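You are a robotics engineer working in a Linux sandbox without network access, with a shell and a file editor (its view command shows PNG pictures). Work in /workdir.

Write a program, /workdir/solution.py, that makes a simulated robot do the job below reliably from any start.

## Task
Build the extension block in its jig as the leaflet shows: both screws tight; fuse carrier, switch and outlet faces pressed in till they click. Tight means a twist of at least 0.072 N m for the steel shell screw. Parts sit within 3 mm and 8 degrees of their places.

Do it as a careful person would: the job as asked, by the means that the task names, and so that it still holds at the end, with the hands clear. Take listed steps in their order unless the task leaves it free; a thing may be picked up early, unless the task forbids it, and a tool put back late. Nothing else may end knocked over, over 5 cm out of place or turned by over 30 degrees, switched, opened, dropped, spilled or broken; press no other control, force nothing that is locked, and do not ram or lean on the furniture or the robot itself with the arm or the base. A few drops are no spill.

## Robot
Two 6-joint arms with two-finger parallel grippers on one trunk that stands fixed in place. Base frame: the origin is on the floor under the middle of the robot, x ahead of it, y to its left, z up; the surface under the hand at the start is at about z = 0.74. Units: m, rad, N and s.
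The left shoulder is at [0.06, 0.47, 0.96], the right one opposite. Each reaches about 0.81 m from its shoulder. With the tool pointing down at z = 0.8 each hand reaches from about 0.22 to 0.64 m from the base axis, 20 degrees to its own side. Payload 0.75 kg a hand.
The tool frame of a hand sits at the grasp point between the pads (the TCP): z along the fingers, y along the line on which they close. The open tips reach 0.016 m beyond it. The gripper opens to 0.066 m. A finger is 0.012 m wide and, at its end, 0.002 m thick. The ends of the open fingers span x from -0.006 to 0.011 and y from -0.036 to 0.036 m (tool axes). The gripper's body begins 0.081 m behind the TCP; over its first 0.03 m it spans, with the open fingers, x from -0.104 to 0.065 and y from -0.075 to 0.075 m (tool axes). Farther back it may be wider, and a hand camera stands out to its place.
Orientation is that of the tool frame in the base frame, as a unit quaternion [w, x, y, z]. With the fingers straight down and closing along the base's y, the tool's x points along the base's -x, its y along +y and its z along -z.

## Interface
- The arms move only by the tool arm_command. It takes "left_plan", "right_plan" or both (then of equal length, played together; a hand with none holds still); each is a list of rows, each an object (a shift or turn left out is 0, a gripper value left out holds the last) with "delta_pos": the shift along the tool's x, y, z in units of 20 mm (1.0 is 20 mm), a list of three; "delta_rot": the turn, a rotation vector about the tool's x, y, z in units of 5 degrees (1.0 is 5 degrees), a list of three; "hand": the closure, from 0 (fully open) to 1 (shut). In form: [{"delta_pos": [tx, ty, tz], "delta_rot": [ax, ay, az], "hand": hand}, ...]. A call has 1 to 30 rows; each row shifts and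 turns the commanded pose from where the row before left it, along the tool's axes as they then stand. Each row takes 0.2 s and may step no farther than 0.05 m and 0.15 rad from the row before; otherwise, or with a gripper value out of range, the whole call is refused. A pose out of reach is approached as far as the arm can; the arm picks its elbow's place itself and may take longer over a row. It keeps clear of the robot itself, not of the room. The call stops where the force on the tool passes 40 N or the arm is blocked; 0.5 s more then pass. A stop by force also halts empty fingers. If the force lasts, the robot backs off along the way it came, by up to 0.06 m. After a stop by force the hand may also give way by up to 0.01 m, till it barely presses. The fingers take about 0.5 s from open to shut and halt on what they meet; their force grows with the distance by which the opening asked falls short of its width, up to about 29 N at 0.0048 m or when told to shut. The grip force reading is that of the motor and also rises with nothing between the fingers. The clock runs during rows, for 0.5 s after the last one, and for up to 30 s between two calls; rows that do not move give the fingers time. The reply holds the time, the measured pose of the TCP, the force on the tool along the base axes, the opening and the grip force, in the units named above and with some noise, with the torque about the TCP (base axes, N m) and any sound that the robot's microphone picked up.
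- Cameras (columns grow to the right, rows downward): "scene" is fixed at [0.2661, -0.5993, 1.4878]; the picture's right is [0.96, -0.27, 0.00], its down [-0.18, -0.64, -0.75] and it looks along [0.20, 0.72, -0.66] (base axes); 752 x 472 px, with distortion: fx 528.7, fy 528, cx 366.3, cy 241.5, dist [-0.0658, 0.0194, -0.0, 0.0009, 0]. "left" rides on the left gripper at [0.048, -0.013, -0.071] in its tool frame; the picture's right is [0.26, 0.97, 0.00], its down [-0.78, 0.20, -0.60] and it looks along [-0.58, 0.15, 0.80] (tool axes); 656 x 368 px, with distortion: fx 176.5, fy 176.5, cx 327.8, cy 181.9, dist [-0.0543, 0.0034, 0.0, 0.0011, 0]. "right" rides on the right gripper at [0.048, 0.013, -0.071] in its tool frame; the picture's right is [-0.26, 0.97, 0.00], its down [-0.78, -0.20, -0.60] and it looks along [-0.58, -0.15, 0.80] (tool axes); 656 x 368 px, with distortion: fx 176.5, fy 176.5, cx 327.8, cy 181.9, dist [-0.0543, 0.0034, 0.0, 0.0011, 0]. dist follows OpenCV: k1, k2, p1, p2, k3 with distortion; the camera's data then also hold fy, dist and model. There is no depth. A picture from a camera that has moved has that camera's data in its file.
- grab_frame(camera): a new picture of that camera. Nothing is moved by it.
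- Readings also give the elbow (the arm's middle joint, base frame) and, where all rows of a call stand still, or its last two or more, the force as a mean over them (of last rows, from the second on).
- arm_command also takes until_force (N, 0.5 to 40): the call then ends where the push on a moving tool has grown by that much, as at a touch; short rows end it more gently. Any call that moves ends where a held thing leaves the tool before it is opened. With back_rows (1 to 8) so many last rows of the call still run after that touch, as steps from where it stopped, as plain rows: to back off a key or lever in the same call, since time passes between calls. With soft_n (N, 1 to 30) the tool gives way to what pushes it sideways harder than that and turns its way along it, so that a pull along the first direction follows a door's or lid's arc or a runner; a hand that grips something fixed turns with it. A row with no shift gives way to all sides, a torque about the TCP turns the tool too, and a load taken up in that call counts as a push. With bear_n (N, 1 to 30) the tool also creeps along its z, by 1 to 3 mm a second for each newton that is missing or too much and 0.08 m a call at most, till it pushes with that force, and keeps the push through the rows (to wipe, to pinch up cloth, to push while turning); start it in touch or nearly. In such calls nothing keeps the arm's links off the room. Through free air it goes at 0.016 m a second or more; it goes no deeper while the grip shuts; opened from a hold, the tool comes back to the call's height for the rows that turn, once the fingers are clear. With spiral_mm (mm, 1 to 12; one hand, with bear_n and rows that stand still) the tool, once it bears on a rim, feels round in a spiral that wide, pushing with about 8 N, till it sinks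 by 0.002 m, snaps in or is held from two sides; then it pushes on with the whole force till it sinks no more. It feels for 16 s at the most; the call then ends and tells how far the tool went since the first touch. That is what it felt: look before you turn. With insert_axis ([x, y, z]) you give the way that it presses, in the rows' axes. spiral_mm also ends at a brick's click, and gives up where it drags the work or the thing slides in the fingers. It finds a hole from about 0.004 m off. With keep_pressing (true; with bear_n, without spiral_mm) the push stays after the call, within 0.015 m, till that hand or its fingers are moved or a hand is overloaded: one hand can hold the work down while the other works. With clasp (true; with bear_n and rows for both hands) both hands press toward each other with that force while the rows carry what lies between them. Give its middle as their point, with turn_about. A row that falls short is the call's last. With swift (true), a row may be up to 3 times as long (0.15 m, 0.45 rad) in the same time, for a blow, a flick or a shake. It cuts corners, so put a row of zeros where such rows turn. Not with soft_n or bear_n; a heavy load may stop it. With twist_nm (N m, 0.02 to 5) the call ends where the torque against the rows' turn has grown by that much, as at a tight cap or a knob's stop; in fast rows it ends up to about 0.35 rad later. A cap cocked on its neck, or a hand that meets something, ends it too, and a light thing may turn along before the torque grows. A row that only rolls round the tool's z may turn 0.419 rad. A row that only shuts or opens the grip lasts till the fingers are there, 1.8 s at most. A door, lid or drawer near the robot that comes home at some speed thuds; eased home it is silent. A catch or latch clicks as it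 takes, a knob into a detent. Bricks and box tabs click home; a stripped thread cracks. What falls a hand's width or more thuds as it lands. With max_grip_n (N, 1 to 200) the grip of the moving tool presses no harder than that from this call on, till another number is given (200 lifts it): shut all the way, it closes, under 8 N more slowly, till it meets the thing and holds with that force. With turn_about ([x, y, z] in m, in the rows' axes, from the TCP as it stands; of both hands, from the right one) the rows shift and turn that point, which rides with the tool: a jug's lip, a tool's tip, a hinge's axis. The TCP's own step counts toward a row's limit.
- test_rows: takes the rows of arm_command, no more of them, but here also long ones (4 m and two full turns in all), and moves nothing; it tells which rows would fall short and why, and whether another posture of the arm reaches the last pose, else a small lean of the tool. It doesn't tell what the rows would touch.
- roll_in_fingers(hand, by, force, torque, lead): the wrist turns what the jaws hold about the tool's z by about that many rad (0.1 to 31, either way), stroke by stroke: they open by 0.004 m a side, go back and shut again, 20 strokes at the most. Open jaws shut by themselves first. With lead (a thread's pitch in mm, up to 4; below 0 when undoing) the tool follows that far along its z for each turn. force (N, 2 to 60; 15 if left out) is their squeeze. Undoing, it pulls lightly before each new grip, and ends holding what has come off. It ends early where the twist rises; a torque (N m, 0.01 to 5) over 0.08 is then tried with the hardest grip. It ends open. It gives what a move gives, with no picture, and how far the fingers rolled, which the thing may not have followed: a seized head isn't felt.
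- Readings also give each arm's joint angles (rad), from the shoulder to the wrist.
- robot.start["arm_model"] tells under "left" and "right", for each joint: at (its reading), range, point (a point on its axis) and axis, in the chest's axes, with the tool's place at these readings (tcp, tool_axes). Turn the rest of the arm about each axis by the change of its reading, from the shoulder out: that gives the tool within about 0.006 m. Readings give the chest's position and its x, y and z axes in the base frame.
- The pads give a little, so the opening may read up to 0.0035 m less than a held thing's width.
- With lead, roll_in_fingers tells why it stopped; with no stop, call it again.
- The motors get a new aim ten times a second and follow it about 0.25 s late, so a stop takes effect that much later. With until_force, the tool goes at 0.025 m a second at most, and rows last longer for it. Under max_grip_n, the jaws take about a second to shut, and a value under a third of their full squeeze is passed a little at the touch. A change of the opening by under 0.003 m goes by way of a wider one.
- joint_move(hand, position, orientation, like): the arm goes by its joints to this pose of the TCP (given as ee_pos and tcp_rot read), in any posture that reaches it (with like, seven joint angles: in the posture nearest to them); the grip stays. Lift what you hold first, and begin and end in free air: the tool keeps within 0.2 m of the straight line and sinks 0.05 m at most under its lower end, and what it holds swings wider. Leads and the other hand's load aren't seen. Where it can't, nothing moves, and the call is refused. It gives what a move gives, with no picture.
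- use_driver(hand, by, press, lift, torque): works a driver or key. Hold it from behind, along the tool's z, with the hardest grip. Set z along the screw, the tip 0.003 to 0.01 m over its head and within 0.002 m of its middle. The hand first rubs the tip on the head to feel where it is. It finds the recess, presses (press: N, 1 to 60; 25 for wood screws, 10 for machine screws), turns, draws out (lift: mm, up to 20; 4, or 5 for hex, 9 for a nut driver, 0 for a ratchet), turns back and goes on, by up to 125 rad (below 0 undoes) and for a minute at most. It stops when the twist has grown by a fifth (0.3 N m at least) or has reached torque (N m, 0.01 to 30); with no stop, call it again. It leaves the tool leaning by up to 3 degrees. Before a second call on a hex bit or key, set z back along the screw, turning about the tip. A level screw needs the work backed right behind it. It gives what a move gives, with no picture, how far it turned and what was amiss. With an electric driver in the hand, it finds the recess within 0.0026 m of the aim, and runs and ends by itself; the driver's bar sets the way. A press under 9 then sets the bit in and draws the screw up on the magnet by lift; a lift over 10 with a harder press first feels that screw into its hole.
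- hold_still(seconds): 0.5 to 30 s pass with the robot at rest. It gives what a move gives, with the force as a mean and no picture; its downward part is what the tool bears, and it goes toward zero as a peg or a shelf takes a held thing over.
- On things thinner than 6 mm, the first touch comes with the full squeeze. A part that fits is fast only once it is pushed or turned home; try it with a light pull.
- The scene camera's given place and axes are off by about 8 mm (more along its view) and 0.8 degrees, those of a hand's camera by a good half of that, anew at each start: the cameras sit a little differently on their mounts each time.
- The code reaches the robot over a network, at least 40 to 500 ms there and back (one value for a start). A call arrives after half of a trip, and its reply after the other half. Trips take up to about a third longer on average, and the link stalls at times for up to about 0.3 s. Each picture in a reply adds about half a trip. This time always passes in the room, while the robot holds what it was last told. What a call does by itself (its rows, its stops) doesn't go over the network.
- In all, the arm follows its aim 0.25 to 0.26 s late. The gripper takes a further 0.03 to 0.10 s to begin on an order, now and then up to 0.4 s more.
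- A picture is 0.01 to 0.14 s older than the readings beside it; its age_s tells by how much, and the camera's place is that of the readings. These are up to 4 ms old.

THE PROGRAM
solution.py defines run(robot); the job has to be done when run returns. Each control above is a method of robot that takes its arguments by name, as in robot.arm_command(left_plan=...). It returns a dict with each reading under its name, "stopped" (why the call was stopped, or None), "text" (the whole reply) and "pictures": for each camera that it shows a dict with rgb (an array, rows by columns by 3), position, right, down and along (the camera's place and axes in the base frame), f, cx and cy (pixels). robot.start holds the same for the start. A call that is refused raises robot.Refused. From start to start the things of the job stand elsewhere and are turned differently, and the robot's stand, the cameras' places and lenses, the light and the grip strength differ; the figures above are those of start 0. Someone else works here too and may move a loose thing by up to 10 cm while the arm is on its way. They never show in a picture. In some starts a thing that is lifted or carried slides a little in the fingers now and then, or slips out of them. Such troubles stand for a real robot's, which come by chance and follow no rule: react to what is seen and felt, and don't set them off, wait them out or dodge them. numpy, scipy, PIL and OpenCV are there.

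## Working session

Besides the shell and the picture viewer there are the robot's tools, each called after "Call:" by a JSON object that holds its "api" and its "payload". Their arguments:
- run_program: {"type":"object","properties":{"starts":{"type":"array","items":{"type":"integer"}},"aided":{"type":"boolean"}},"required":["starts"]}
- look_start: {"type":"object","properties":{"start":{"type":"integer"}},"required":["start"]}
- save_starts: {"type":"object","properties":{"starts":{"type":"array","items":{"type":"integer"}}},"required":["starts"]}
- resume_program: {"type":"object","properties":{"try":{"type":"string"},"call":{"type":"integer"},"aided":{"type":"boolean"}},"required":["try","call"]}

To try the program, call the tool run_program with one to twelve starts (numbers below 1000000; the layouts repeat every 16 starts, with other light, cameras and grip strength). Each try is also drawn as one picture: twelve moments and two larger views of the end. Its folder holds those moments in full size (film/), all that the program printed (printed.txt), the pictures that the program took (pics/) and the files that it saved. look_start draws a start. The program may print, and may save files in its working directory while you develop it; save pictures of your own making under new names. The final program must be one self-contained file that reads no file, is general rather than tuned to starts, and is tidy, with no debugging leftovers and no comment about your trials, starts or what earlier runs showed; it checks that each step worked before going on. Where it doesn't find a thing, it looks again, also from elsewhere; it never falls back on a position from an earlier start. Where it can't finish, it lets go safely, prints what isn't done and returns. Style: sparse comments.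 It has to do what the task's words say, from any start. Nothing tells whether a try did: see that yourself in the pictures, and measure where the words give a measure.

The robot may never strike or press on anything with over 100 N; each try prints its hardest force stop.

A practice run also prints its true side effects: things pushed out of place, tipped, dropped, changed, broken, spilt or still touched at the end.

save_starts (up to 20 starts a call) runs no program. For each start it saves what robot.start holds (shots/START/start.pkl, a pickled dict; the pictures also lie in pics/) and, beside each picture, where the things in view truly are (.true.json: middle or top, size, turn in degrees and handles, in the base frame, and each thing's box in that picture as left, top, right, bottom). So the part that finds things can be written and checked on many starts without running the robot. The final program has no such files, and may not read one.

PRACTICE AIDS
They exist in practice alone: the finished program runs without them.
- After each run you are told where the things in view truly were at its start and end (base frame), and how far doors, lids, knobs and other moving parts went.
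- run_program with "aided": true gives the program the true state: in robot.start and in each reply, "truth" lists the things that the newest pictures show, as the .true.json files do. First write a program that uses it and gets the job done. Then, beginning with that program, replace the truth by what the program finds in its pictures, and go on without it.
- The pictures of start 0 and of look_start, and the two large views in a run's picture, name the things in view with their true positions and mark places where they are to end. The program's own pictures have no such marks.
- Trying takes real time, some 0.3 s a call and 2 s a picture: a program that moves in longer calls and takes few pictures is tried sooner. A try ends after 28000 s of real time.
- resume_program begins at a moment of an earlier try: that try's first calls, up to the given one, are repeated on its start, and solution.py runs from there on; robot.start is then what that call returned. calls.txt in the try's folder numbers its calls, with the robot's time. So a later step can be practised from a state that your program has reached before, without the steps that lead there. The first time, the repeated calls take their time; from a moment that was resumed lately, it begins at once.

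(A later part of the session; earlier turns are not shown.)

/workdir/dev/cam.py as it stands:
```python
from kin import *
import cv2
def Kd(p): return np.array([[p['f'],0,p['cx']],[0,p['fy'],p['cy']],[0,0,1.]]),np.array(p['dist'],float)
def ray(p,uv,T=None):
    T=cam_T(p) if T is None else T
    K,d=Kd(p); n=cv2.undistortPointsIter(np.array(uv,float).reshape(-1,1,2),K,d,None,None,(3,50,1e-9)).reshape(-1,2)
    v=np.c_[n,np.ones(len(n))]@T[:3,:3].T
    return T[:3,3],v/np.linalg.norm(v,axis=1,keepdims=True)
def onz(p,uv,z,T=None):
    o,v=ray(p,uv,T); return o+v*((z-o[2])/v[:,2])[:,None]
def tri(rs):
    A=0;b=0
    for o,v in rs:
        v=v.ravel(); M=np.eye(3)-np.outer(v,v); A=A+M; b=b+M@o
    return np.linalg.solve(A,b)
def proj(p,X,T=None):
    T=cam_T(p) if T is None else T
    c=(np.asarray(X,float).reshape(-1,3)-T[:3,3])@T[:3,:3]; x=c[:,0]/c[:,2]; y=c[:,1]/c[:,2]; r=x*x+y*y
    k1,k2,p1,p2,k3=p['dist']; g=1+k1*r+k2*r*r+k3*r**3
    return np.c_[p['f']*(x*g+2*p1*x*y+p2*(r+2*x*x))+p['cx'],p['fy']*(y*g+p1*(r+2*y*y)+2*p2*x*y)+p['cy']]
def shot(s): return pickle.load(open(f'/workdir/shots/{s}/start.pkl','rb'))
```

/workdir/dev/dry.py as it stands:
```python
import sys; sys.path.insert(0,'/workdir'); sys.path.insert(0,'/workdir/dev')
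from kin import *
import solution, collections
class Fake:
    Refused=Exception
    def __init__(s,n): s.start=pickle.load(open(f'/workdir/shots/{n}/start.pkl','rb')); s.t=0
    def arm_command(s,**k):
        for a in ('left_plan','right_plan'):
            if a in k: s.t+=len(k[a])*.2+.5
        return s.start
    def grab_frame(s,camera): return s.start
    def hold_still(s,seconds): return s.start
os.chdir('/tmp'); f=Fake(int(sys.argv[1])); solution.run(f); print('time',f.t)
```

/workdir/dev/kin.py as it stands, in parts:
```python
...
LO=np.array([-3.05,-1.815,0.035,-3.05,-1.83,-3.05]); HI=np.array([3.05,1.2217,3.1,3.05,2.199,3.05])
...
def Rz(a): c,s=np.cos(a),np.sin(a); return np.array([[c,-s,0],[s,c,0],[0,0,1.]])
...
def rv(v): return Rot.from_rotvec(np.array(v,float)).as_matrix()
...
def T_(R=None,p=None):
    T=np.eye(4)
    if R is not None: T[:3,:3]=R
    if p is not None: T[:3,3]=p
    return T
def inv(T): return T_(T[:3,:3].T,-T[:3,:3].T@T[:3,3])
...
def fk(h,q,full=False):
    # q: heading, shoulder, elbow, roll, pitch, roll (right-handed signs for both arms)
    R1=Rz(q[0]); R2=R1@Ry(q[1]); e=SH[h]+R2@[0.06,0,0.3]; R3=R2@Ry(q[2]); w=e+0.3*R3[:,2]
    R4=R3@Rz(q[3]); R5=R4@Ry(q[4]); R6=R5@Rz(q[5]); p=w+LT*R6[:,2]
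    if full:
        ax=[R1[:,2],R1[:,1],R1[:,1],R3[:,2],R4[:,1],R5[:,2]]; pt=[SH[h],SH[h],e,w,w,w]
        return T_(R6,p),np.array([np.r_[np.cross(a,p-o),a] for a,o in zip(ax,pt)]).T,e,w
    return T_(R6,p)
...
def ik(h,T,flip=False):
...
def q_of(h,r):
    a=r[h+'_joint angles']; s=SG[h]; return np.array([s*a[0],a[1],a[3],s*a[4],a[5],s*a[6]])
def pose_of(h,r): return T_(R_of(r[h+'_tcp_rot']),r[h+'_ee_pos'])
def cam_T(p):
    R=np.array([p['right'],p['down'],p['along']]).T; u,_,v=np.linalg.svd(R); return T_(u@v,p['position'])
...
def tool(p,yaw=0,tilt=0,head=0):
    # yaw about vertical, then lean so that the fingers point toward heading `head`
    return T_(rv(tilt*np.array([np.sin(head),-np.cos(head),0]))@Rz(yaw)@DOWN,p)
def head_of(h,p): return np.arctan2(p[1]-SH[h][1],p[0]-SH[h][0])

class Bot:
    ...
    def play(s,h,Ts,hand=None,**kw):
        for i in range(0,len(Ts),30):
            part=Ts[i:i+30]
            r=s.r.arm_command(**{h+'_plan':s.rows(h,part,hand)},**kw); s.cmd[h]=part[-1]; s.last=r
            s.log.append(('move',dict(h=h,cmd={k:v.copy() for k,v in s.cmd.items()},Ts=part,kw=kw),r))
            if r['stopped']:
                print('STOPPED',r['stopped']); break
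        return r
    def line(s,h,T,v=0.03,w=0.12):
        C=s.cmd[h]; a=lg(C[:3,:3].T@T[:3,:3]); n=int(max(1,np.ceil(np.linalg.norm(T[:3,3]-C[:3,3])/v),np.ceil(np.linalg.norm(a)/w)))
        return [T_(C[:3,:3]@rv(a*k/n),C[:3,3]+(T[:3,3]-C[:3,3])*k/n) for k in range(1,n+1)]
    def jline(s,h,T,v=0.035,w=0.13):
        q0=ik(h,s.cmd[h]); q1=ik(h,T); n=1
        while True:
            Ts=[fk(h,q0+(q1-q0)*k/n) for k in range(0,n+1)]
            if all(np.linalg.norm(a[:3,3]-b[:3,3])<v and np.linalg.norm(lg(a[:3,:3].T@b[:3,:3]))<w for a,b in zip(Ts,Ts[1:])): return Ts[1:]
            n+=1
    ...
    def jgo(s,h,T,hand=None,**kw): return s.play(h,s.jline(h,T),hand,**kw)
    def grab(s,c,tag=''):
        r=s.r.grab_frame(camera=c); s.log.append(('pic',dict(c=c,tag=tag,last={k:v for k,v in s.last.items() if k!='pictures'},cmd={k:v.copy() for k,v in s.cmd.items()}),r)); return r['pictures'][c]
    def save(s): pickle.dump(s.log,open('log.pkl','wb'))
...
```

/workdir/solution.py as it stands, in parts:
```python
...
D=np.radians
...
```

View /workdir/v/a.png

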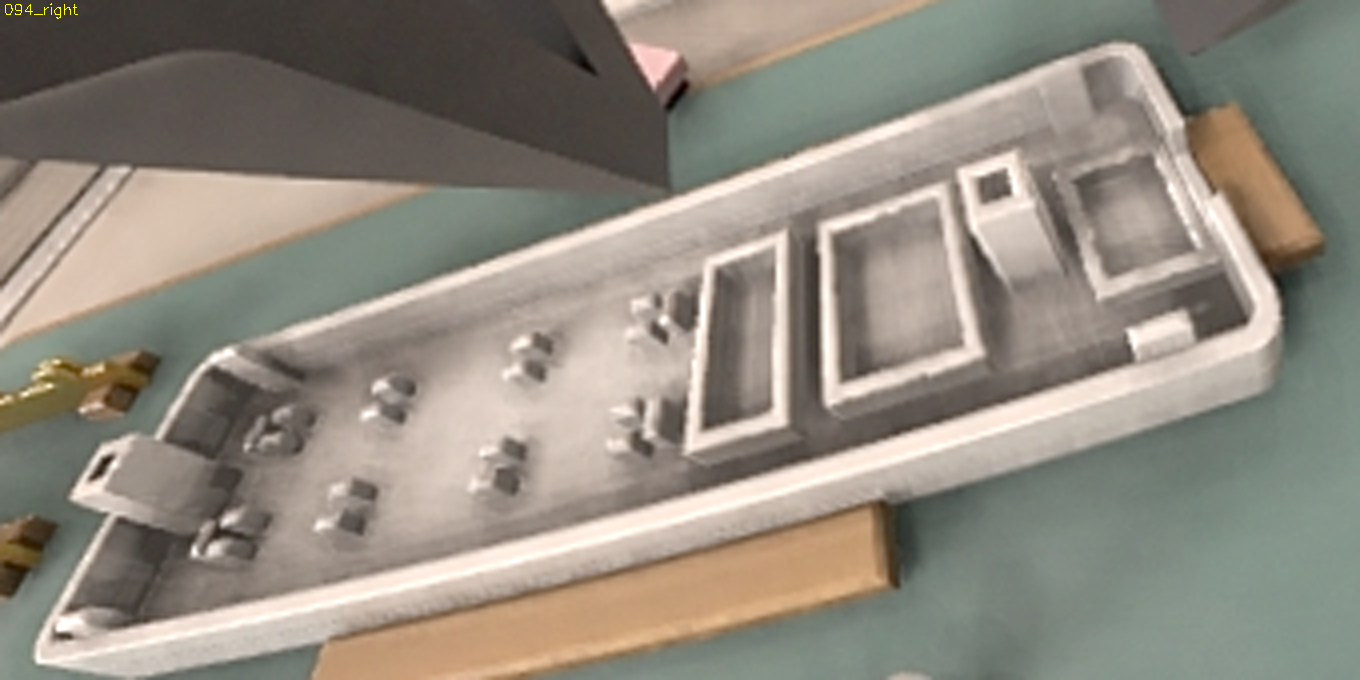

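```bash
cd /workdir/dev; cat > fitlib.py <<'EOF'
from cam import *
from scipy.spatial import ConvexHull
def box(x0,x1,y0,y1,z0,z1): return np.array([[x,y,z] for x in(x0,x1) for y in(y0,y1) for z in(z0,z1)],float)
def cbox(x,y,sx,sy,z0,z1): return box(x-sx/2,x+sx/2,y-sy/2,y+sy/2,z0,z1)
def slab(x,y,sx,sy,r,z0,z1,n=3):
    a=np.linspace(0,np.pi/2,n+1); P=[]
    for i in(-1,1):
        for j in(-1,1):
            P+=[[x+i*(sx/2-r+r*np.cos(t)),y+j*(sy/2-r+r*np.sin(t)),z] for t in a for z in(z0,z1)]
    return np.array(P)
def cyl(x,y,r,z0,z1,r1=None,n=16):
    a=np.arange(n)*2*np.pi/n
    return np.array([[x+q*np.cos(t),y+q*np.sin(t),z] for t in a for q,z in((r,z0),(r if r1 is None else r1,z1))])
class Model:
    """mm in, metres inside. First solid minus the cuts, plus the other solids."""
    def __init__(s,solids,cuts=(),step=1.5,marks=()):
        s.nc=len(cuts); pl=[]; s.ix=[]; E=[]; s.V=np.vstack(solids)/1e3
        for k,V in enumerate([solids[0],*cuts,*solids[1:]]):
            V=V/1e3; H=ConvexHull(V); eq=H.equations; s.ix.append(len(pl))
            pl+=list(eq[np.unique(np.round(eq,6)+0.,axis=0,return_index=True)[1]])
            for i,nb in enumerate(H.neighbors):
                for c,j in enumerate(nb):
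                    if j>i and eq[i,:3]@eq[j,:3]<0.9999: E.append((*V[np.delete(H.simplices[i],c)],k))
        E+=[(np.array(a)/1e3,np.array(b)/1e3,-1) for a,b in marks]
        s.pl=np.array(pl); s.E=E; P=[];T=[];I=[];W=[]
        for e,(a,b,k) in enumerate(E):
            L=np.linalg.norm(b-a); n=max(1,int(L*1e3/step))
            P+=[a+(b-a)*(i+.5)/n for i in range(n)]; T+=[(b-a)/L]*n; I+=[(e,k)]*n; W+=[L/n]*n
        s.P=np.array(P); s.T=np.array(T); s.I=np.array(I); s.W=np.array(W)
        s.own=np.repeat(np.arange(len(s.ix)),np.diff(s.ix+[len(pl)]))
    def cast(s,o,d):
        nd=(d@s.pl[:,:3].T).astype(np.float32); nd[nd==0]=1e-12; t=-(s.pl[:,:3]@o+s.pl[:,3]).astype(np.float32)/nd
        a=np.maximum.reduceat(np.where(nd<0,t,-9),s.ix,axis=1); b=np.minimum.reduceat(np.where(nd>0,t,9),s.ix,axis=1)
        n=s.nc+1; r=np.arange(len(d)); t0=a[:,0].copy(); k0=np.zeros(len(d),int)
        for _ in range(min(s.nc,3)):
            e=np.where((a[:,1:n]<t0[:,None]+2e-6)&(b[:,1:n]>t0[:,None]),b[:,1:n],-9); j=e.argmax(1); m=e[r,j]>0
            t0[m]=e[r,j][m]; k0[m]=j[m]+1
        a[:,0]=t0; a[(a>b-2e-6)|(a<0)]=9; a[:,1:n]=9; k=a.argmin(1); z=a[r,k]; k=np.where(k==0,k0,k)
        f=np.where(s.own==k[:,None],np.abs(t-z[:,None]),99).argmin(1); N=s.pl[f,:3]*np.where((k>0)&(k<n),-1,1)[:,None]
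        return z,N,np.where(z<9,k,-1)
    def edges(s,C,p,mask=None):
        """C: camera pose in the model frame. Returns sample index, outward side sign info."""
        o=C[:3,3]; v=s.P-o; D=np.linalg.norm(v,axis=1); c=v@C[:3,:3]
        ok=c[:,2]>0.3*D; uv=proj(p,s.P,C); h,w=p['rgb'].shape[:2]
        ok&=(uv[:,0]>3)&(uv[:,0]<w-4)&(uv[:,1]>3)&(uv[:,1]<h-4); i=np.flatnonzero(ok)
        if mask is not None: i=i[~mask[uv[i,1].round().astype(int),uv[i,0].round().astype(int)]]
        if len(i)==0: return dict(i=i)
        v=v[i]/D[i,None]; n=np.cross(v,s.T[i]); sn=np.linalg.norm(n,axis=1); n/=sn[:,None]+1e-9; D=D[i]
        e=4e-5/D[:,None]; za,Na,ka=s.cast(o,v+n*e); zb,Nb,kb=s.cast(o,v-n*e)
        jump=np.abs(za-zb)>8e-4
        ok=(np.abs(np.minimum(za,zb)-D)<6e-4)&(jump|((Na*Nb).sum(1)<0.8)|(s.I[i,1]<0))&(sn>0.15)
        sw=za<zb   # side a is the far side, n points to it
        n[sw]*=-1; Na,Nb=np.where(sw[:,None],Nb,Na),np.where(sw[:,None],Na,Nb); ka,kb=np.where(sw,kb,ka),np.where(sw,ka,kb)
        return {k:x[ok] for k,x in dict(i=i,n=n,Na=Na,Nb=Nb,ka=ka,kb=kb,jump=jump,sn=sn,D=D).items()}
def sample(img,xy):
    xy=xy.astype(np.float32); return cv2.remap(img,xy[...,0],xy[...,1],cv2.INTER_CUBIC,borderMode=cv2.BORDER_REPLICATE)
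def frame2d(M,C,p,e):
    X=M.P[e['i']]; uv=proj(p,X,C); t=proj(p,X+M.T[e['i']]*1e-4,C)-uv; L=np.linalg.norm(t,axis=1,keepdims=True); t/=L
    n=np.c_[-t[:,1],t[:,0]]; n*=np.sign(((proj(p,X+e['n']*1e-4,C)-uv)*n).sum(1))[:,None]
    return X,uv,n,t,L[:,0]*1e4*M.W[e['i']]
def feat(p): return np.sqrt(p['rgb'].astype(np.float32)/255+0.02)
def measure(F,uv,n,t,rng,pol=None):
    s=np.arange(-rng-1,rng+1.01,0.5); xy=uv[:,None]+s[None,:,None]*n[:,None]
    pr=sum(sample(F,xy+k*t[:,None]) for k in(-1,0,1))/3
    if pr.ndim==2: pr=pr[...,None]
    d=pr[:,2:]-pr[:,:-2]; g=np.sqrt((d*d).mean(2)); s=s[1:-1]
    if pol is not None: g=np.where(d.mean(2)*pol[:,None]<0,0.15*g,g)
    pk=(g[:,1:-1]>=g[:,:-2])&(g[:,1:-1]>g[:,2:]); c=g[:,1:-1]
    off=s[1:-1]+0.25*(g[:,2:]-g[:,:-2])/np.maximum(2*c-g[:,2:]-g[:,:-2],1e-6)*pk
    return off,c*pk,d.mean(2)[:,1:-1]
def move(C,x,c=np.zeros(3)):
    """model moved by x (shift, turn about c) == camera moved the other way"""
    R=rv(x[3:]); return inv(T_(R,x[:3]+c-R@c))@C
def jac(p,C,X,n,c):
    uv=proj(p,X,C); G=np.stack([((proj(p,X+1e-5*a,C)-uv)*n).sum(1)*1e5 for a in np.eye(3)],1)
    return np.c_[G,np.cross(X-c,G)]
def fit(M,C,p,sig=(.01,)*3+(.08,)*3,rngs=(12,8,5,3,2,1.5),mask=None,polf=None,c=np.zeros(3),F=None):
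    F=feat(p) if F is None else F; L=np.diag(1/np.array(sig)**2); xs=np.zeros(6)
    for rng in rngs:
        e=M.edges(C,p,mask)
        if len(e['i'])<8: return C,None
        X,uv,n,t,px=frame2d(M,C,p,e); pol=None if polf is None else polf(e)
        off,g,sg=measure(F,uv,n,t,rng,pol); J=jac(p,C,X,n,c); x=np.zeros(6); w0=np.minimum(px/3,1); a=g*g/(g*g+0.03**2)*np.sqrt(g)
        for s in np.geomspace(rng*.7,max(.4,rng*.25),6):
            r=off-(J@x)[:,None]; k=a*np.exp(-.5*(r/s)**2); w=k.sum(1); y=(k*off).sum(1)/(w+1e-9); w=w0*w/(w+0.08)/(s*s*3)
            H=J.T@(J*w[:,None]); x=np.linalg.solve(H+L,J.T@(w*y)-L@xs)
        C=move(C,x,c); xs=xs+x
    w=k.sum(1); w=w/(w+0.08)
    return C,dict(e=e,X=X,n=n,y=y-J@x,w=w*w0,score=(w*w0).sum()/w0.sum(),H=H,uv=uv,sg=sg[np.arange(len(k)),k.argmax(1)],xs=xs,px=px.sum())
def draw(p,items,sc=4,crop=None,gain=True,mask=None,pad=12):
    pts=[]
    for M,C in items:
        e=M.edges(C,p,mask)
        if len(e['i']): pts.append((proj(p,M.P[e['i']]-M.T[e['i']]*M.W[e['i'],None]*.22,C),proj(p,M.P[e['i']]+M.T[e['i']]*M.W[e['i'],None]*.22,C)))
    h,w=p['rgb'].shape[:2]
    if crop is None:
        a=np.vstack([q[0] for q in pts]); crop=[int(max(0,a[:,0].min()-pad)),int(max(0,a[:,1].min()-pad)),int(min(w,a[:,0].max()+pad)),int(min(h,a[:,1].max()+pad))]
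    im=p['rgb'][crop[1]:crop[3],crop[0]:crop[2],::-1]
    if sc>40: sc=sc/max(im.shape[:2])
    if gain: im=(255*np.clip(im/np.percentile(im,99.7),0,1)**0.8).astype(np.uint8)
    im=cv2.resize(im,None,fx=sc,fy=sc,interpolation=cv2.INTER_CUBIC)
    for k,(A,B) in enumerate(pts):
        for a,b in zip(A,B):
            f=lambda u:tuple((((u-crop[:2]+.5)*sc-.5)*16).round().astype(int).tolist())
            cv2.line(im,f(a),f(b),[(0,0,255),(0,255,0),(255,128,0),(0,255,255),(255,0,255)][k%5],1,cv2.LINE_AA,4)
    return im
def grid(ims,cols,out,labels=None):
    h=max(i.shape[0] for i in ims); w=max(i.shape[1] for i in ims); rows=(len(ims)+cols-1)//cols
    W=np.zeros((rows*h,cols*w,3),np.uint8)
    for k,i in enumerate(ims):
        W[k//cols*h:k//cols*h+i.shape[0],k%cols*w:k%cols*w+i.shape[1]]=i
        if labels is not None: cv2.putText(W,str(labels[k]),(k%cols*w+3,k//cols*h+14),0,0.5,(0,255,255),1)
    cv2.imwrite(out,W)
def ortho(p,C,z,x0,x1,y0,y1,sc,tick=10):
    xs=np.arange(x0,x1,1/sc); ys=np.arange(y1,y0,-1/sc); X,Y=np.meshgrid(xs,ys)
    uv=proj(p,np.c_[X.ravel(),Y.ravel(),X.ravel()*0+z]/1e3,C).reshape(*X.shape,2).astype(np.float32)
    im=cv2.remap(p['rgb'][...,::-1].copy(),uv[...,0],uv[...,1],cv2.INTER_CUBIC)
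    im=(255*np.clip(im/np.percentile(im,99.7),0,1)**0.8).astype(np.uint8)
    for x in range(int(np.ceil(x0/tick))*tick,int(x1),tick):
        u=int((x-x0)*sc); cv2.line(im,(u,0),(u,6),(0,255,255)); cv2.putText(im,str(x),(u-10,18),0,.35,(0,255,255))
        for y in range(int(np.ceil(y0/tick))*tick,int(y1),tick): cv2.circle(im,(u,int((y1-y)*sc)),1,(0,0,255),-1)
    for y in range(int(np.ceil(y0/tick))*tick,int(y1),tick): cv2.putText(im,str(y),(0,int((y1-y)*sc)+4),0,.35,(0,255,255))
    return im
def pics(run):
    L=pickle.load(open(f'/workdir/runs/{run}/log.pkl','rb'))
    return [dict(r['pictures'][m['c']],cam=m['c'],tag=m['tag'],last=m['last'],cmd=m['cmd'],truth=r.get('truth')) for k,m,r in L if k=='pic']
def dark_mask(ps):
    m=np.percentile([p['rgb'].max(2) for p in ps],70,axis=0)<95
    n,l,st,_=cv2.connectedComponentsWithStats(m.astype(np.uint8)); m=np.isin(l,[i for i in range(1,n) if st[i,4]>3000])
    return cv2.dilate(m.astype(np.uint8),np.ones((7,7),np.uint8))>0
EOF
cat > t1.py <<'EOF'
from fitlib import *
from scipy.optimize import least_squares
P=pics('004_start14'); p=P[25]
S=T_(Rz(-np.pi/2),[.55,.045,.752]); C=inv(S)@cam_T(p)
# clicks in the 4x rotated crop
def px(u,v): return [560-(u+.5)/4-.5,170-(v+.5)/4-.5]
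cl=[((1137,30),(110,28,16)),((1298,320),(110,-28,16)),((25,665),(-110,-28,16)),((218,345),(-110,28,16))]
uv=np.array([px(*a) for a,b in cl]); X=np.array([b for a,b in cl])/1e3
r=least_squares(lambda x:np.r_[(proj(p,X,move(C,x))-uv).ravel(),x[:3]*30],np.zeros(6)); print(r.x,r.fun)
C=move(C,r.x)
M=Model([slab(0,0,220,56,5,0,16)],[slab(0,0,215,51,2.5,2,16)])
C,i=fit(M,C,p,rngs=(2,1.5,1.5)); print(i['score'],i['xs'])
grid([ortho(p,C,z,-120,120,-35,35,6.5) for z in(16,9,27)],1,'../v/a.png')
pickle.dump(C,open('C25.pkl','wb'))
EOF
python3 t1.py
```

```text
[-0.0034 -0.0046  0.0057 -0.0388  0.0169 -0.06  ] [ 0.1416 -0.0555 -0.4626  0.042  -0.3598  1.5968  1.0462 -2.0172 -0.1012 -0.1379  0.1711]
0.549766232450987 [-0.001  -0.0007  0.0001  0.022   0.0027 -0.0001]
```

View /workdir/v/a.png

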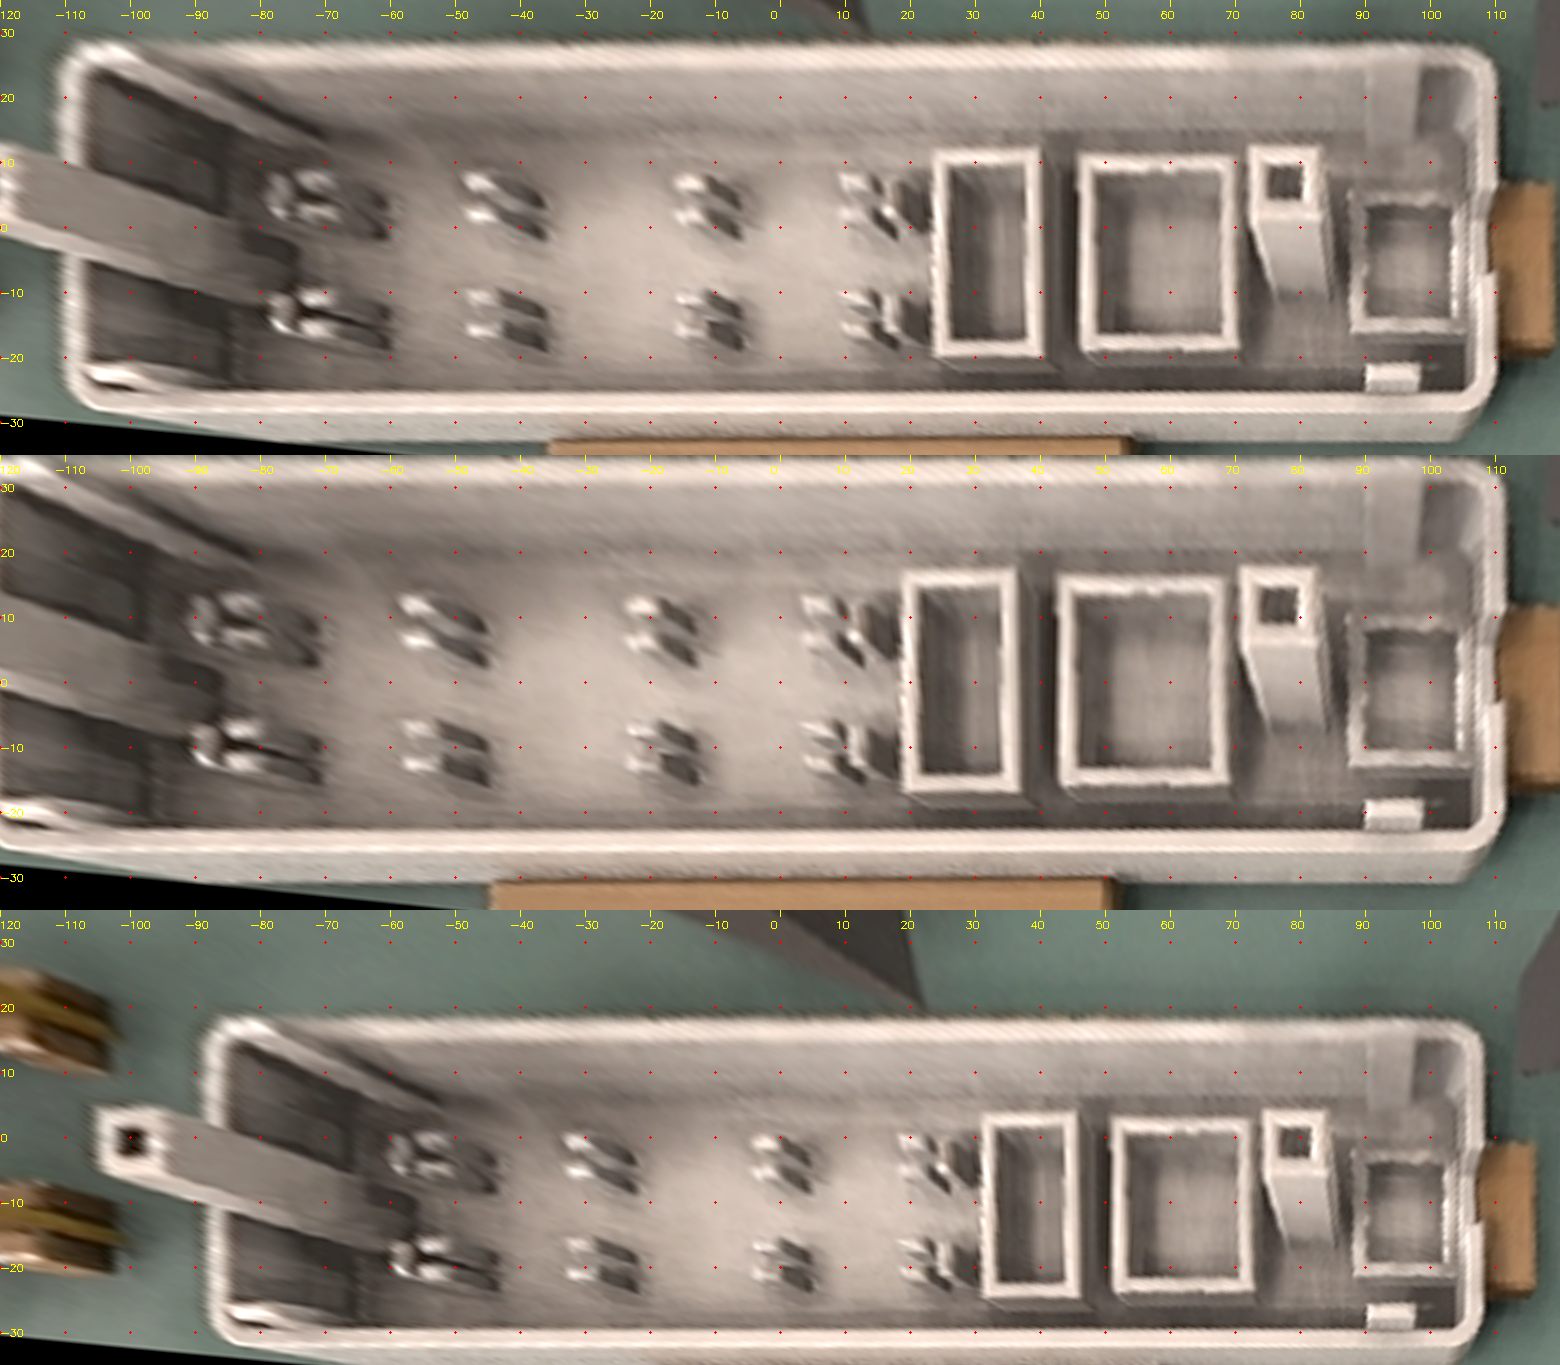

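```bash
cd /workdir/dev; python3 - <<'EOF'
s=open('fitlib.py').read()
s=s.replace("E.append((*V[np.delete(H.simplices[i],c)],k))","E.append((*V[np.delete(H.simplices[i],c)],k)); ref.append(np.delete(H.simplices[i],c)+base)")
s=s.replace("s.nc=len(cuts); pl=[];","s.nc=len(cuts); ref=[]; base=0; pl=[];")
s=s.replace("        E+=[(np.array(a)/1e3","            base+=len(V)\n        ref+=[np.array([base+2*i,base+2*i+1]) for i in range(len(marks))]; s.ref=np.array(ref); FR=[]\n        E+=[(np.array(a)/1e3")
s=s.replace("W+=[L/n]*n","W+=[L/n]*n; FR+=[(i+.5)/n for i in range(n)]")
s=s.replace("s.W=np.array(W)","s.W=np.array(W); s.FR=np.array(FR)")
s+='''
def allv(d): return np.vstack([d['solids'][0],*d.get('cuts',()),*d['solids'][1:],*[np.array(m,float) for m in d.get('marks',())]])/1e3
def adjust(build,par,free,views,iters=4,rngs=(2,1.5),polf=None,step=1.5,psig=1.0,verbose=True):
    """views: dicts with p, C, mask, sig"""
    par=dict(par); p0=dict(par); bias={}
    for it in range(iters):
        M=Model(**build(par),step=step); V0=allv(build(par)); dV=[]
        for k in free:
            d=(allv(build({**par,k:par[k]+.01}))-V0)/.01; r=M.ref[M.I[:,0]]; dV.append(d[r[:,0]]*(1-M.FR[:,None])+d[r[:,1]]*M.FR[:,None])
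        dV=np.array(dV); n=len(free)+1; A=np.eye(n)/psig**2; b=np.r_[[(p0[k]-par[k])/psig**2 for k in free],0]; sc=[]; rs=[]; keep=[]
        for v in views:
            v['C'],i=fit(M,v['C'],v['p'],v.get('sig',(.003,)*3+(.02,)*3),rngs,v.get('mask'),polf); v['i']=i
            if i is None: continue
            J=jac(v['p'],v['C'],i['X'],i['n'],np.zeros(3)); Jp=np.c_[np.einsum('kni,ni->nk',dV[:,i['e']['i']],J[:,:3]),-np.sign(i['sg'])]
            w=i['w']/0.3; Hc=J.T@(J*w[:,None])+np.diag(1/np.array(v.get('sig',(.003,)*3+(.02,)*3))**2); B=J.T@(Jp*w[:,None]); y=i['y']
            A+=Jp.T@(Jp*w[:,None])-B.T@np.linalg.solve(Hc,B); b+=Jp.T@(w*y)-B.T@np.linalg.solve(Hc,J.T@(w*y)); sc.append(i['score']); rs.append(np.sqrt((w*y*y).sum()/w.sum()))
        x=np.linalg.solve(A,b); sd=np.sqrt(np.diag(np.linalg.inv(A)))
        for k,d in zip(free,x): par[k]+=d*1.3
        if verbose and it==iters-1: print('score',np.round(sc,2),'rms %.2f'%np.mean(rs),'bias %.2f'%x[-1]); print(' '.join('%s=%.2f(%.2f)'%(k,par[k],s) for k,s in zip(free,sd)))
    return par
'''
open('fitlib.py','w').write(s)
EOF
cat > models.py <<'EOF'
from fitlib import *
def ring(x,sx,sy,t,z0,z1):
    return [cbox(x+s*(sx+t)/2,0,t,sy+2*t,z0,z1) for s in(-1,1)]+[cbox(x,s*(sy+t)/2,sx,t,z0,z1) for s in(-1,1)]
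LOW=dict(L=220,W=56,H=16,t=2.5,fl=2.5,r=5,pa=-100,pb=79,pw=9,ph=27,hw=4.4,fx=28,fw=13,fd=29,pz=9.5,pt=2,sx=56,sw=21,sd=27,cx=97,cw=14,cd=19,cz=8,nw=13,nz=13,
 k0=-83,k1=-52,k2=-20,k3=8,ky=9.5,kz=9.5,kl=4,kg=2.4,kt=2,tx=94,tl=8,ty=23.5,tt=2,tz=19)
def lower(P,forks=True):
    g=type('P',(),P); S=[slab(0,0,g.L,g.W,g.r,0,g.H)]
    cuts=[slab(0,0,g.L-2*g.t,g.W-2*g.t,g.r-g.t,g.fl,g.H),box(g.L/2-g.t,g.L/2,-g.nw/2,g.nw/2,g.nz,g.H)]
    for x in(g.pa,g.pb): S+=ring(x,g.hw,g.hw,(g.pw-g.hw)/2,g.fl,g.ph)
    S+=ring(g.fx,g.fw,g.fd,g.pt,g.fl,g.pz)+ring(g.sx,g.sw,g.sd,g.pt,g.fl,g.pz)+ring(g.cx,g.cw,g.cd,g.pt,g.fl,g.cz)
    if forks:
        S+=[cbox(x,a*g.ky+b*(g.kg+g.kt)/2,g.kl,g.kt,g.fl,g.kz) for x in(g.k0,g.k1,g.k2,g.k3) for a in(-1,1) for b in(-1,1)]
    S+=[cbox(a*g.tx,b*g.ty,g.tl,g.tt,g.fl,g.tz) for a in(-1,1) for b in(-1,1)]
    return dict(solids=S,cuts=cuts)
def white_pol(e):
    # n points to side a; expected sign of brightness change along n
    ua=(e['Na'][:,2]>.9)&(e['ka']>=0); ub=e['Nb'][:,2]>.9
    return np.where(e['ka']<0,-1*ub,np.where(ub&(~ua|e['jump']),-1,np.where(ua&~ub&~e['jump'],1,0)))
EOF
cat > t2.py <<'EOF'
from models import *
P=pics('004_start14'); S=T_(Rz(-np.pi/2),[.55,.045,.752])
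mk={h:dark_mask([p for p in P if p['cam']==h]) for h in SH}
M0=Model([slab(0,0,220,56,5,0,16)],step=3); M=Model(**lower(LOW),step=2)
V=[];ims=[]
for k in [0,6,7,8,9,10,11,12,13,14,15,16,18,19,24,25,26,27,28]:
    p=P[k]; C0=inv(S)@cam_T(p); rgb=p['rgb'].astype(np.float32); best=None; t=time.time()
    F=np.clip(rgb.min(2)/(rgb.max(2)+5),0.6,0.9)*2+np.sqrt(rgb[...,0]/255)*.6; F=cv2.GaussianBlur(F,(0,0),1.2)
    for dx,dz in [(0,0),(.008,0),(-.008,0),(0,.012),(0,-.008)]:
        C,i=fit(M0,move(C0,np.array([dx,dx/2,dz,0,0,0])),p,(.015,)*3+(.06,)*3,(20,14,10,6,4),mk[p['cam']],lambda e:-1.*(e['ka']<0),F=F)
        C,i=fit(M,C,p,(.015,)*3+(.06,)*3,(5,3,2,1.5),mk[p['cam']],white_pol)
        if i and(best is None or i['score']>best[1]['score']): best=C,i
    C,i=best; h=p['cam']; X=inv(pose_of(h,p['last']))@cam_T(p); Tt=S@C@inv(X); Tr=pose_of(h,p['last'])
    print(k,h,'%.2f %.1f'%(i['score'],time.time()-t),((Tt-Tr)[:3,3]*1e3).round(1),np.degrees(Rz(-q_of(h,p['last'])[0])@lg(Tt[:3,:3]@Tr[:3,:3].T)).round(1),q_of(h,p['last']).round(2))
    V.append(dict(p=p,C=C,mask=mk[h],k=k)); ims.append(draw(p,[(M,C)],380,mask=mk[h]))
grid(ims,5,'../v/a.png',[v['k'] for v in V]); pickle.dump(V,open('V1.pkl','wb'))
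EOF
python3 t2.py
```

```text
0 left 0.37 1.8 [-2.4 13.9 -5.8] [ 0.5  2.9 -3.9] [-0.46  0.28  1.41 -0.    1.19 -0.47]
6 left 0.41 1.4 [ 2.9 13.9 -4.3] [ 0.1  3.6 -3.9] [-0.55  0.48  1.48 -0.01  0.94 -0.54]
7 left 0.28 0.6 [1.  4.6 3.1] [ 4.4  6.4 -2.3] [-0.43  0.77  1.27 -0.01  1.02 -0.42]
8 left 0.34 1.6 [ 7.3  4.  -0.6] [-0.1  3.9 -3.7] [-0.41  0.78  1.26 -0.01  0.93  1.16]
9 left 0.35 1.9 [ 8.8  7.4 -1.1] [ 0.3  3.5 -3.6] [-0.61  0.86  1.09 -0.01  0.94  0.98]
10 left 0.34 1.6 [10.1  8.3 -2.5] [ 1.1  3.8 -3.3] [-0.67  0.86  1.1  -0.    0.74  0.9 ]
11 left 0.35 0.9 [11.9  8.  -3.8] [ 1.5  4.6 -2.8] [-0.73  0.9   1.1  -0.    0.53  0.84]
12 left 0.31 0.8 [ 5.9  2.7 -1.4] [ 0.1  3.4 -3.7] [-0.61  0.88  1.09 -0.    0.94  2.  ]
13 left 0.33 1.1 [ 3.9  3.5 -1.9] [ 0.9  3.9 -3.2] [-0.68  0.89  1.05 -0.    0.83  2.29]
14 left 0.34 1.4 [ 3.4 15.2 -3.8] [ 0.6  3.4 -3.3] [-0.65  0.88  1.06 -0.01  0.87 -0.64]
15 left 0.36 1.2 [ 4.3 14.6  2.5] [-0.9  4.1 -3.3] [-0.77  0.82  1.18 -0.    1.16 -0.77]
16 left 0.36 1.3 [ 3.8 16.2  7.5] [-1.9  4.6 -4.1] [-0.84  0.98  0.82 -0.    1.35 -0.84]
18 right 0.50 1.8 [ -6.3  -5.5 -12. ] [-2.6 -1.4  4.5] [0.89 0.51 0.79 0.01 1.58 0.88]
19 right 0.59 1.8 [ 6.7 -1.9 -3.1] [-1.9  0.3  3.6] [0.82 0.74 0.74 0.01 1.16 0.82]
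24 right 0.51 2.2 [ 8.2 -2.9 -3.9] [-1.4 -0.   3.7] [0.73 0.96 0.74 0.01 1.03 0.73]
25 right 0.47 1.7 [ 9.4 -3.1 -4. ] [-1.3  0.2  3.4] [0.73 0.96 0.88 0.01 0.86 0.72]
26 right 0.52 2.1 [ 4.5  5.  -3.3] [-0.2  0.5  3.8] [ 0.73  0.96  0.88  0.01  0.87 -0.84]
27 right 0.51 1.3 [-2.2  0.8 -7.3] [0.7 1.6 4. ] [ 0.72  0.96  0.88  0.    0.86 -2.24]
28 right 0.49 0.9 [-1.3  0.9 -7.5] [1.1 1.9 3.9] [ 0.76  1.03  0.77  0.01  0.82 -2.21]
```

View /workdir/v/a.png

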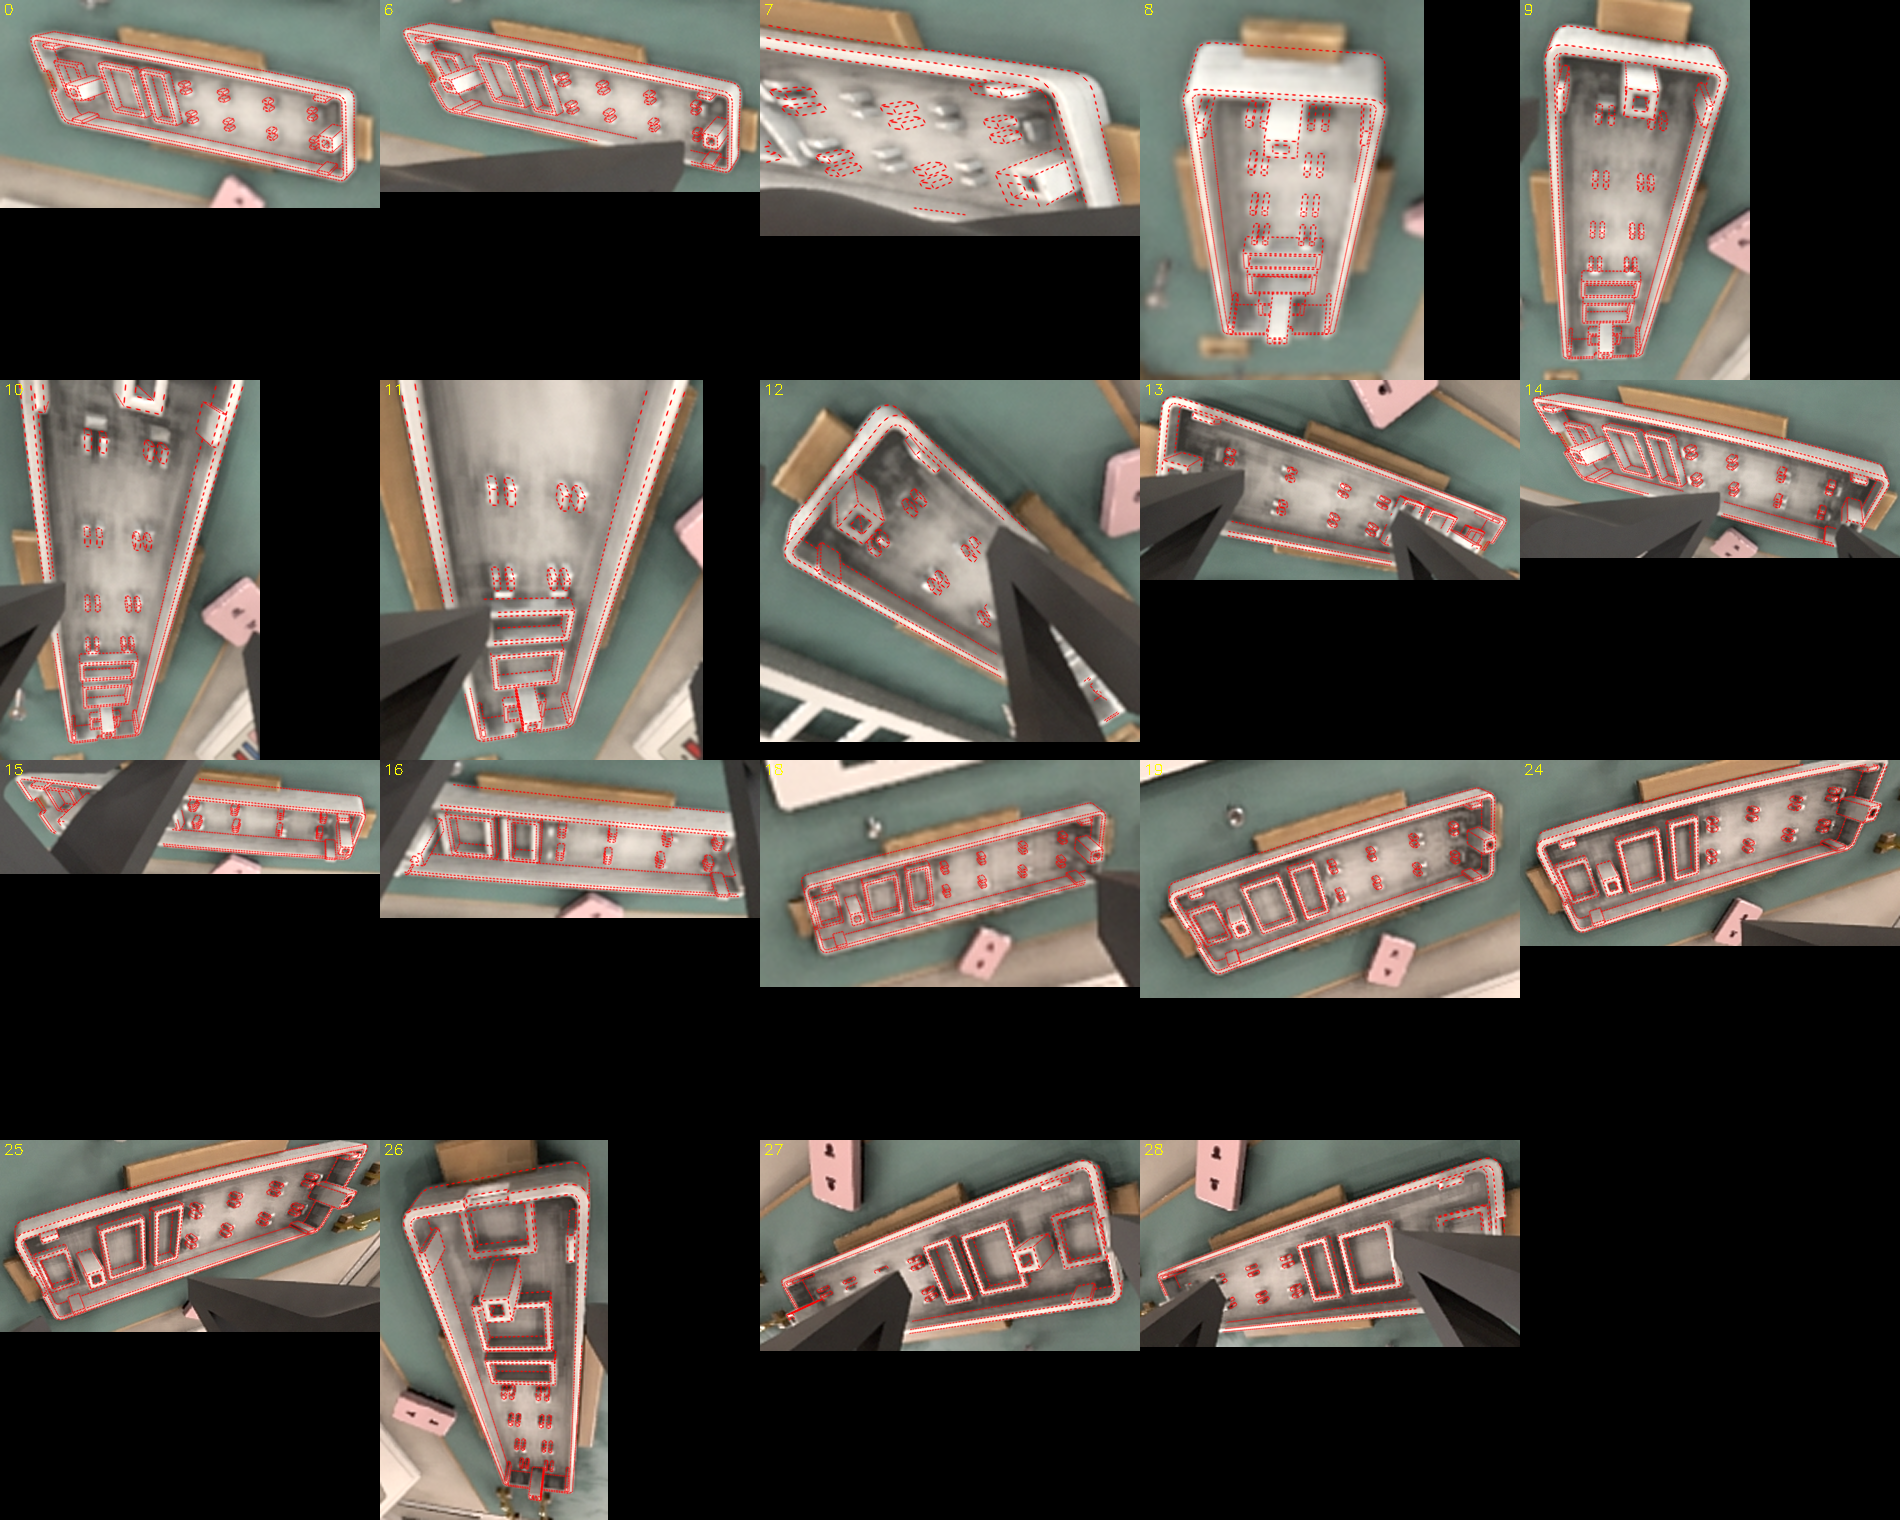

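```bash
cd /workdir; cat > solution.py <<'EOF'
import sys; sys.path.insert(0,'/workdir/dev')
from kin import *
D=np.radians
def run(robot):
    b=Bot(robot); rng=np.random.default_rng(1)
    try:
        def at(h,p,yaw,tilt,head=None,tag='',hand=None,cam=None):
            T=tool(p,D(yaw),D(tilt),head_of(h,p) if head is None else D(head))
            if ik(h,T) is None: print('no ik',h,p,tilt); return
            b.play(h,b.jline(h,T)+[T],hand); b.grab(cam or h,tag)
        b.jgo('right',tool([.25,-.45,1.08]))
        h='left'
        # gripper shape from the scene camera
        sc=np.array(robot.start['pictures']['scene']['position']); p=np.array([.46,.26,1.02]); v=p-sc; v/=np.linalg.norm(v)
        z=np.array([0.25,0,-1.]); z-=v*(z@v); z/=np.linalg.norm(z)
        for a in (0,90,180):
            x=rv(z*D(a))@v; T=T_(np.c_[x,np.cross(z,x),z],p); print(a,ik(h,T)); b.play(h,b.jline(h,T)+[T]); b.grab('scene','grip')
        T=tool([.55,.3,1.1],0,D(75),0); b.jgo(h,T)
        for c in (0,.3,.5,.7,.85,1):
            b.play(h,[T]*4,c); b.grab(h,'fing')
        b.play(h,[T]*2,0)
        for h,s in (('left',1),('right',-1)):
            # friction ramps
            T=tool([.48,.045+s*.07,.9 if s>0 else 1.0],0,D(15),head_of(h,[.48,.045+s*.07])); b.jgo(h,T); q=ik(h,T)
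            st=np.array([2,4,-4,4,4,4])*1e-3
            if h=='left':
                for d in [1]*12+[-1]*16+[1]*14:
                    q=q+st*d; b.play(h,[fk(h,q)])
            q0=q.copy()
            for k in range(14):
                qn=q0+rng.uniform(-1,1,6)*[.02,.03,.04,.04,.04,.05]; n=rng.integers(1,4)
                b.play(h,[fk(h,q+(qn-q)*(i+1)/(n+1)) for i in range(n+1)]); q=qn
                if k%5==0: b.play(h,[fk(h,q)]*3)
            n=0
            while n<22:
                p=np.array([rng.uniform(.40,.58),rng.uniform(.02,.24) if s>0 else rng.uniform(-.08,.03),rng.uniform(.85,.96) if s>0 else rng.uniform(.88,.98)])
                T=tool(p,D(rng.uniform(-150,60))*s,D(rng.uniform(0,32)),head_of(h,p)+D(rng.uniform(-60,60))); q=ik(h,T)
                if q is None or q[2]<.55 or (q<LO+.1).any() or (q>HI-.1).any(): continue
                C=T@np.array([[.26*s,-.775,-.579,.048],[.967,.2*s,.153*s,-.013*s],[0,-.6,.8,-.071],[0,0,0,1]]); c=(np.array([[.55,.10,.765],[.55,-.01,.765]])-C[:3,3])@C[:3,:3]; u=c[:,:2]/c[:,2:]
                if (np.abs(u[:,0])>1.2).any() or (u[:,1]<-.95).any() or (u[:,1]>.0).any(): continue
                b.play(h,b.jline(h,T)+[T]); b.grab(h,'cal'); n+=1
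            b.jgo(h,tool([.33,.2*s,1.08])); b.jgo(h,tool([.25,.45*s,1.08]))
    finally:
        b.save()
EOF
python3 dev/dry.py 14; cd dev; cat > t3.py <<'EOF'
from models import *
V=[v for v in pickle.load(open('V1.pkl','rb')) if v['k'] not in(7,15,16,8)]
free=[k for k in LOW if k not in('L','W')]
P=adjust(lower,LOW,free,V,iters=6,polf=white_pol)
EOF
time python3 t3.py
```

```text
0 [-0.7012  0.4788  1.131   0.5244  1.7907 -2.4479]
90 [-0.7012  0.4788  1.131   0.5244  1.7907 -0.8771]
180 [-0.7012  0.4788  1.131   0.5244  1.7907  0.6937]
score [0.43 0.47 0.45 0.46 0.47 0.42 0.48 0.51 0.53 0.62 0.6  0.6  0.6  0.62 0.6 ] rms 0.31 bias 0.11
H=15.84(0.09) t=3.12(0.02) fl=2.57(0.10) r=6.02(0.08) pa=-99.96(0.05) pb=78.82(0.05) pw=9.98(0.04) ph=26.50(0.10) hw=4.85(0.08) fx=27.84(0.04) fw=12.85(0.06) fd=28.69(0.08) pz=9.65(0.09) pt=2.45(0.03) sx=55.81(0.04) sw=20.83(0.06) sd=26.72(0.06) cx=96.82(0.04) cw=14.55(0.07) cd=18.85(0.07) cz=7.07(0.10) nw=13.17(0.15) nz=11.85(0.19) k0=-82.09(0.06) k1=-51.10(0.12) k2=-21.04(0.07) k3=8.03(0.10) ky=9.52(0.02) kz=8.91(0.10) kl=4.58(0.07) kg=2.77(0.05) kt=2.34(0.04) tx=93.92(0.04) tl=8.00(0.08) ty=23.31(0.03) tt=2.46(0.05) tz=20.01(0.11)
Traceback (most recent call last):
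  File "/workdir/dev/dry.py", line 13, in <module>
    os.chdir('/tmp'); f=Fake(int(sys.argv[1])); solution.run(f); print('time',f.t)
                                                ~~~~~~~~~~~~^^^
  File "/workdir/solution.py", line 24, in run
    T=tool([.48,.045+s*.07,.9 if s>0 else 1.0],0,D(15),head_of(h,[.48,.045+s*.07])); b.jgo(h,T); q=ik(h,T)
                                                                                     ~~~~~^^^^^
  File "/workdir/dev/kin.py", line 78, in jgo
    def jgo(s,h,T,hand=None,**kw): return s.play(h,s.jline(h,T),hand,**kw)
                                                   ~~~~~~~^^^^^
  File "/workdir/dev/kin.py", line 74, in jline
    Ts=[fk(h,q0+(q1-q0)*k/n) for k in range(0,n+1)]
                 ~~^~~
TypeError: unsupported operand type(s) for -: 'NoneType' and 'float'

real	0m23.687s
user	0m38.447s
sys	0m2.055s
```

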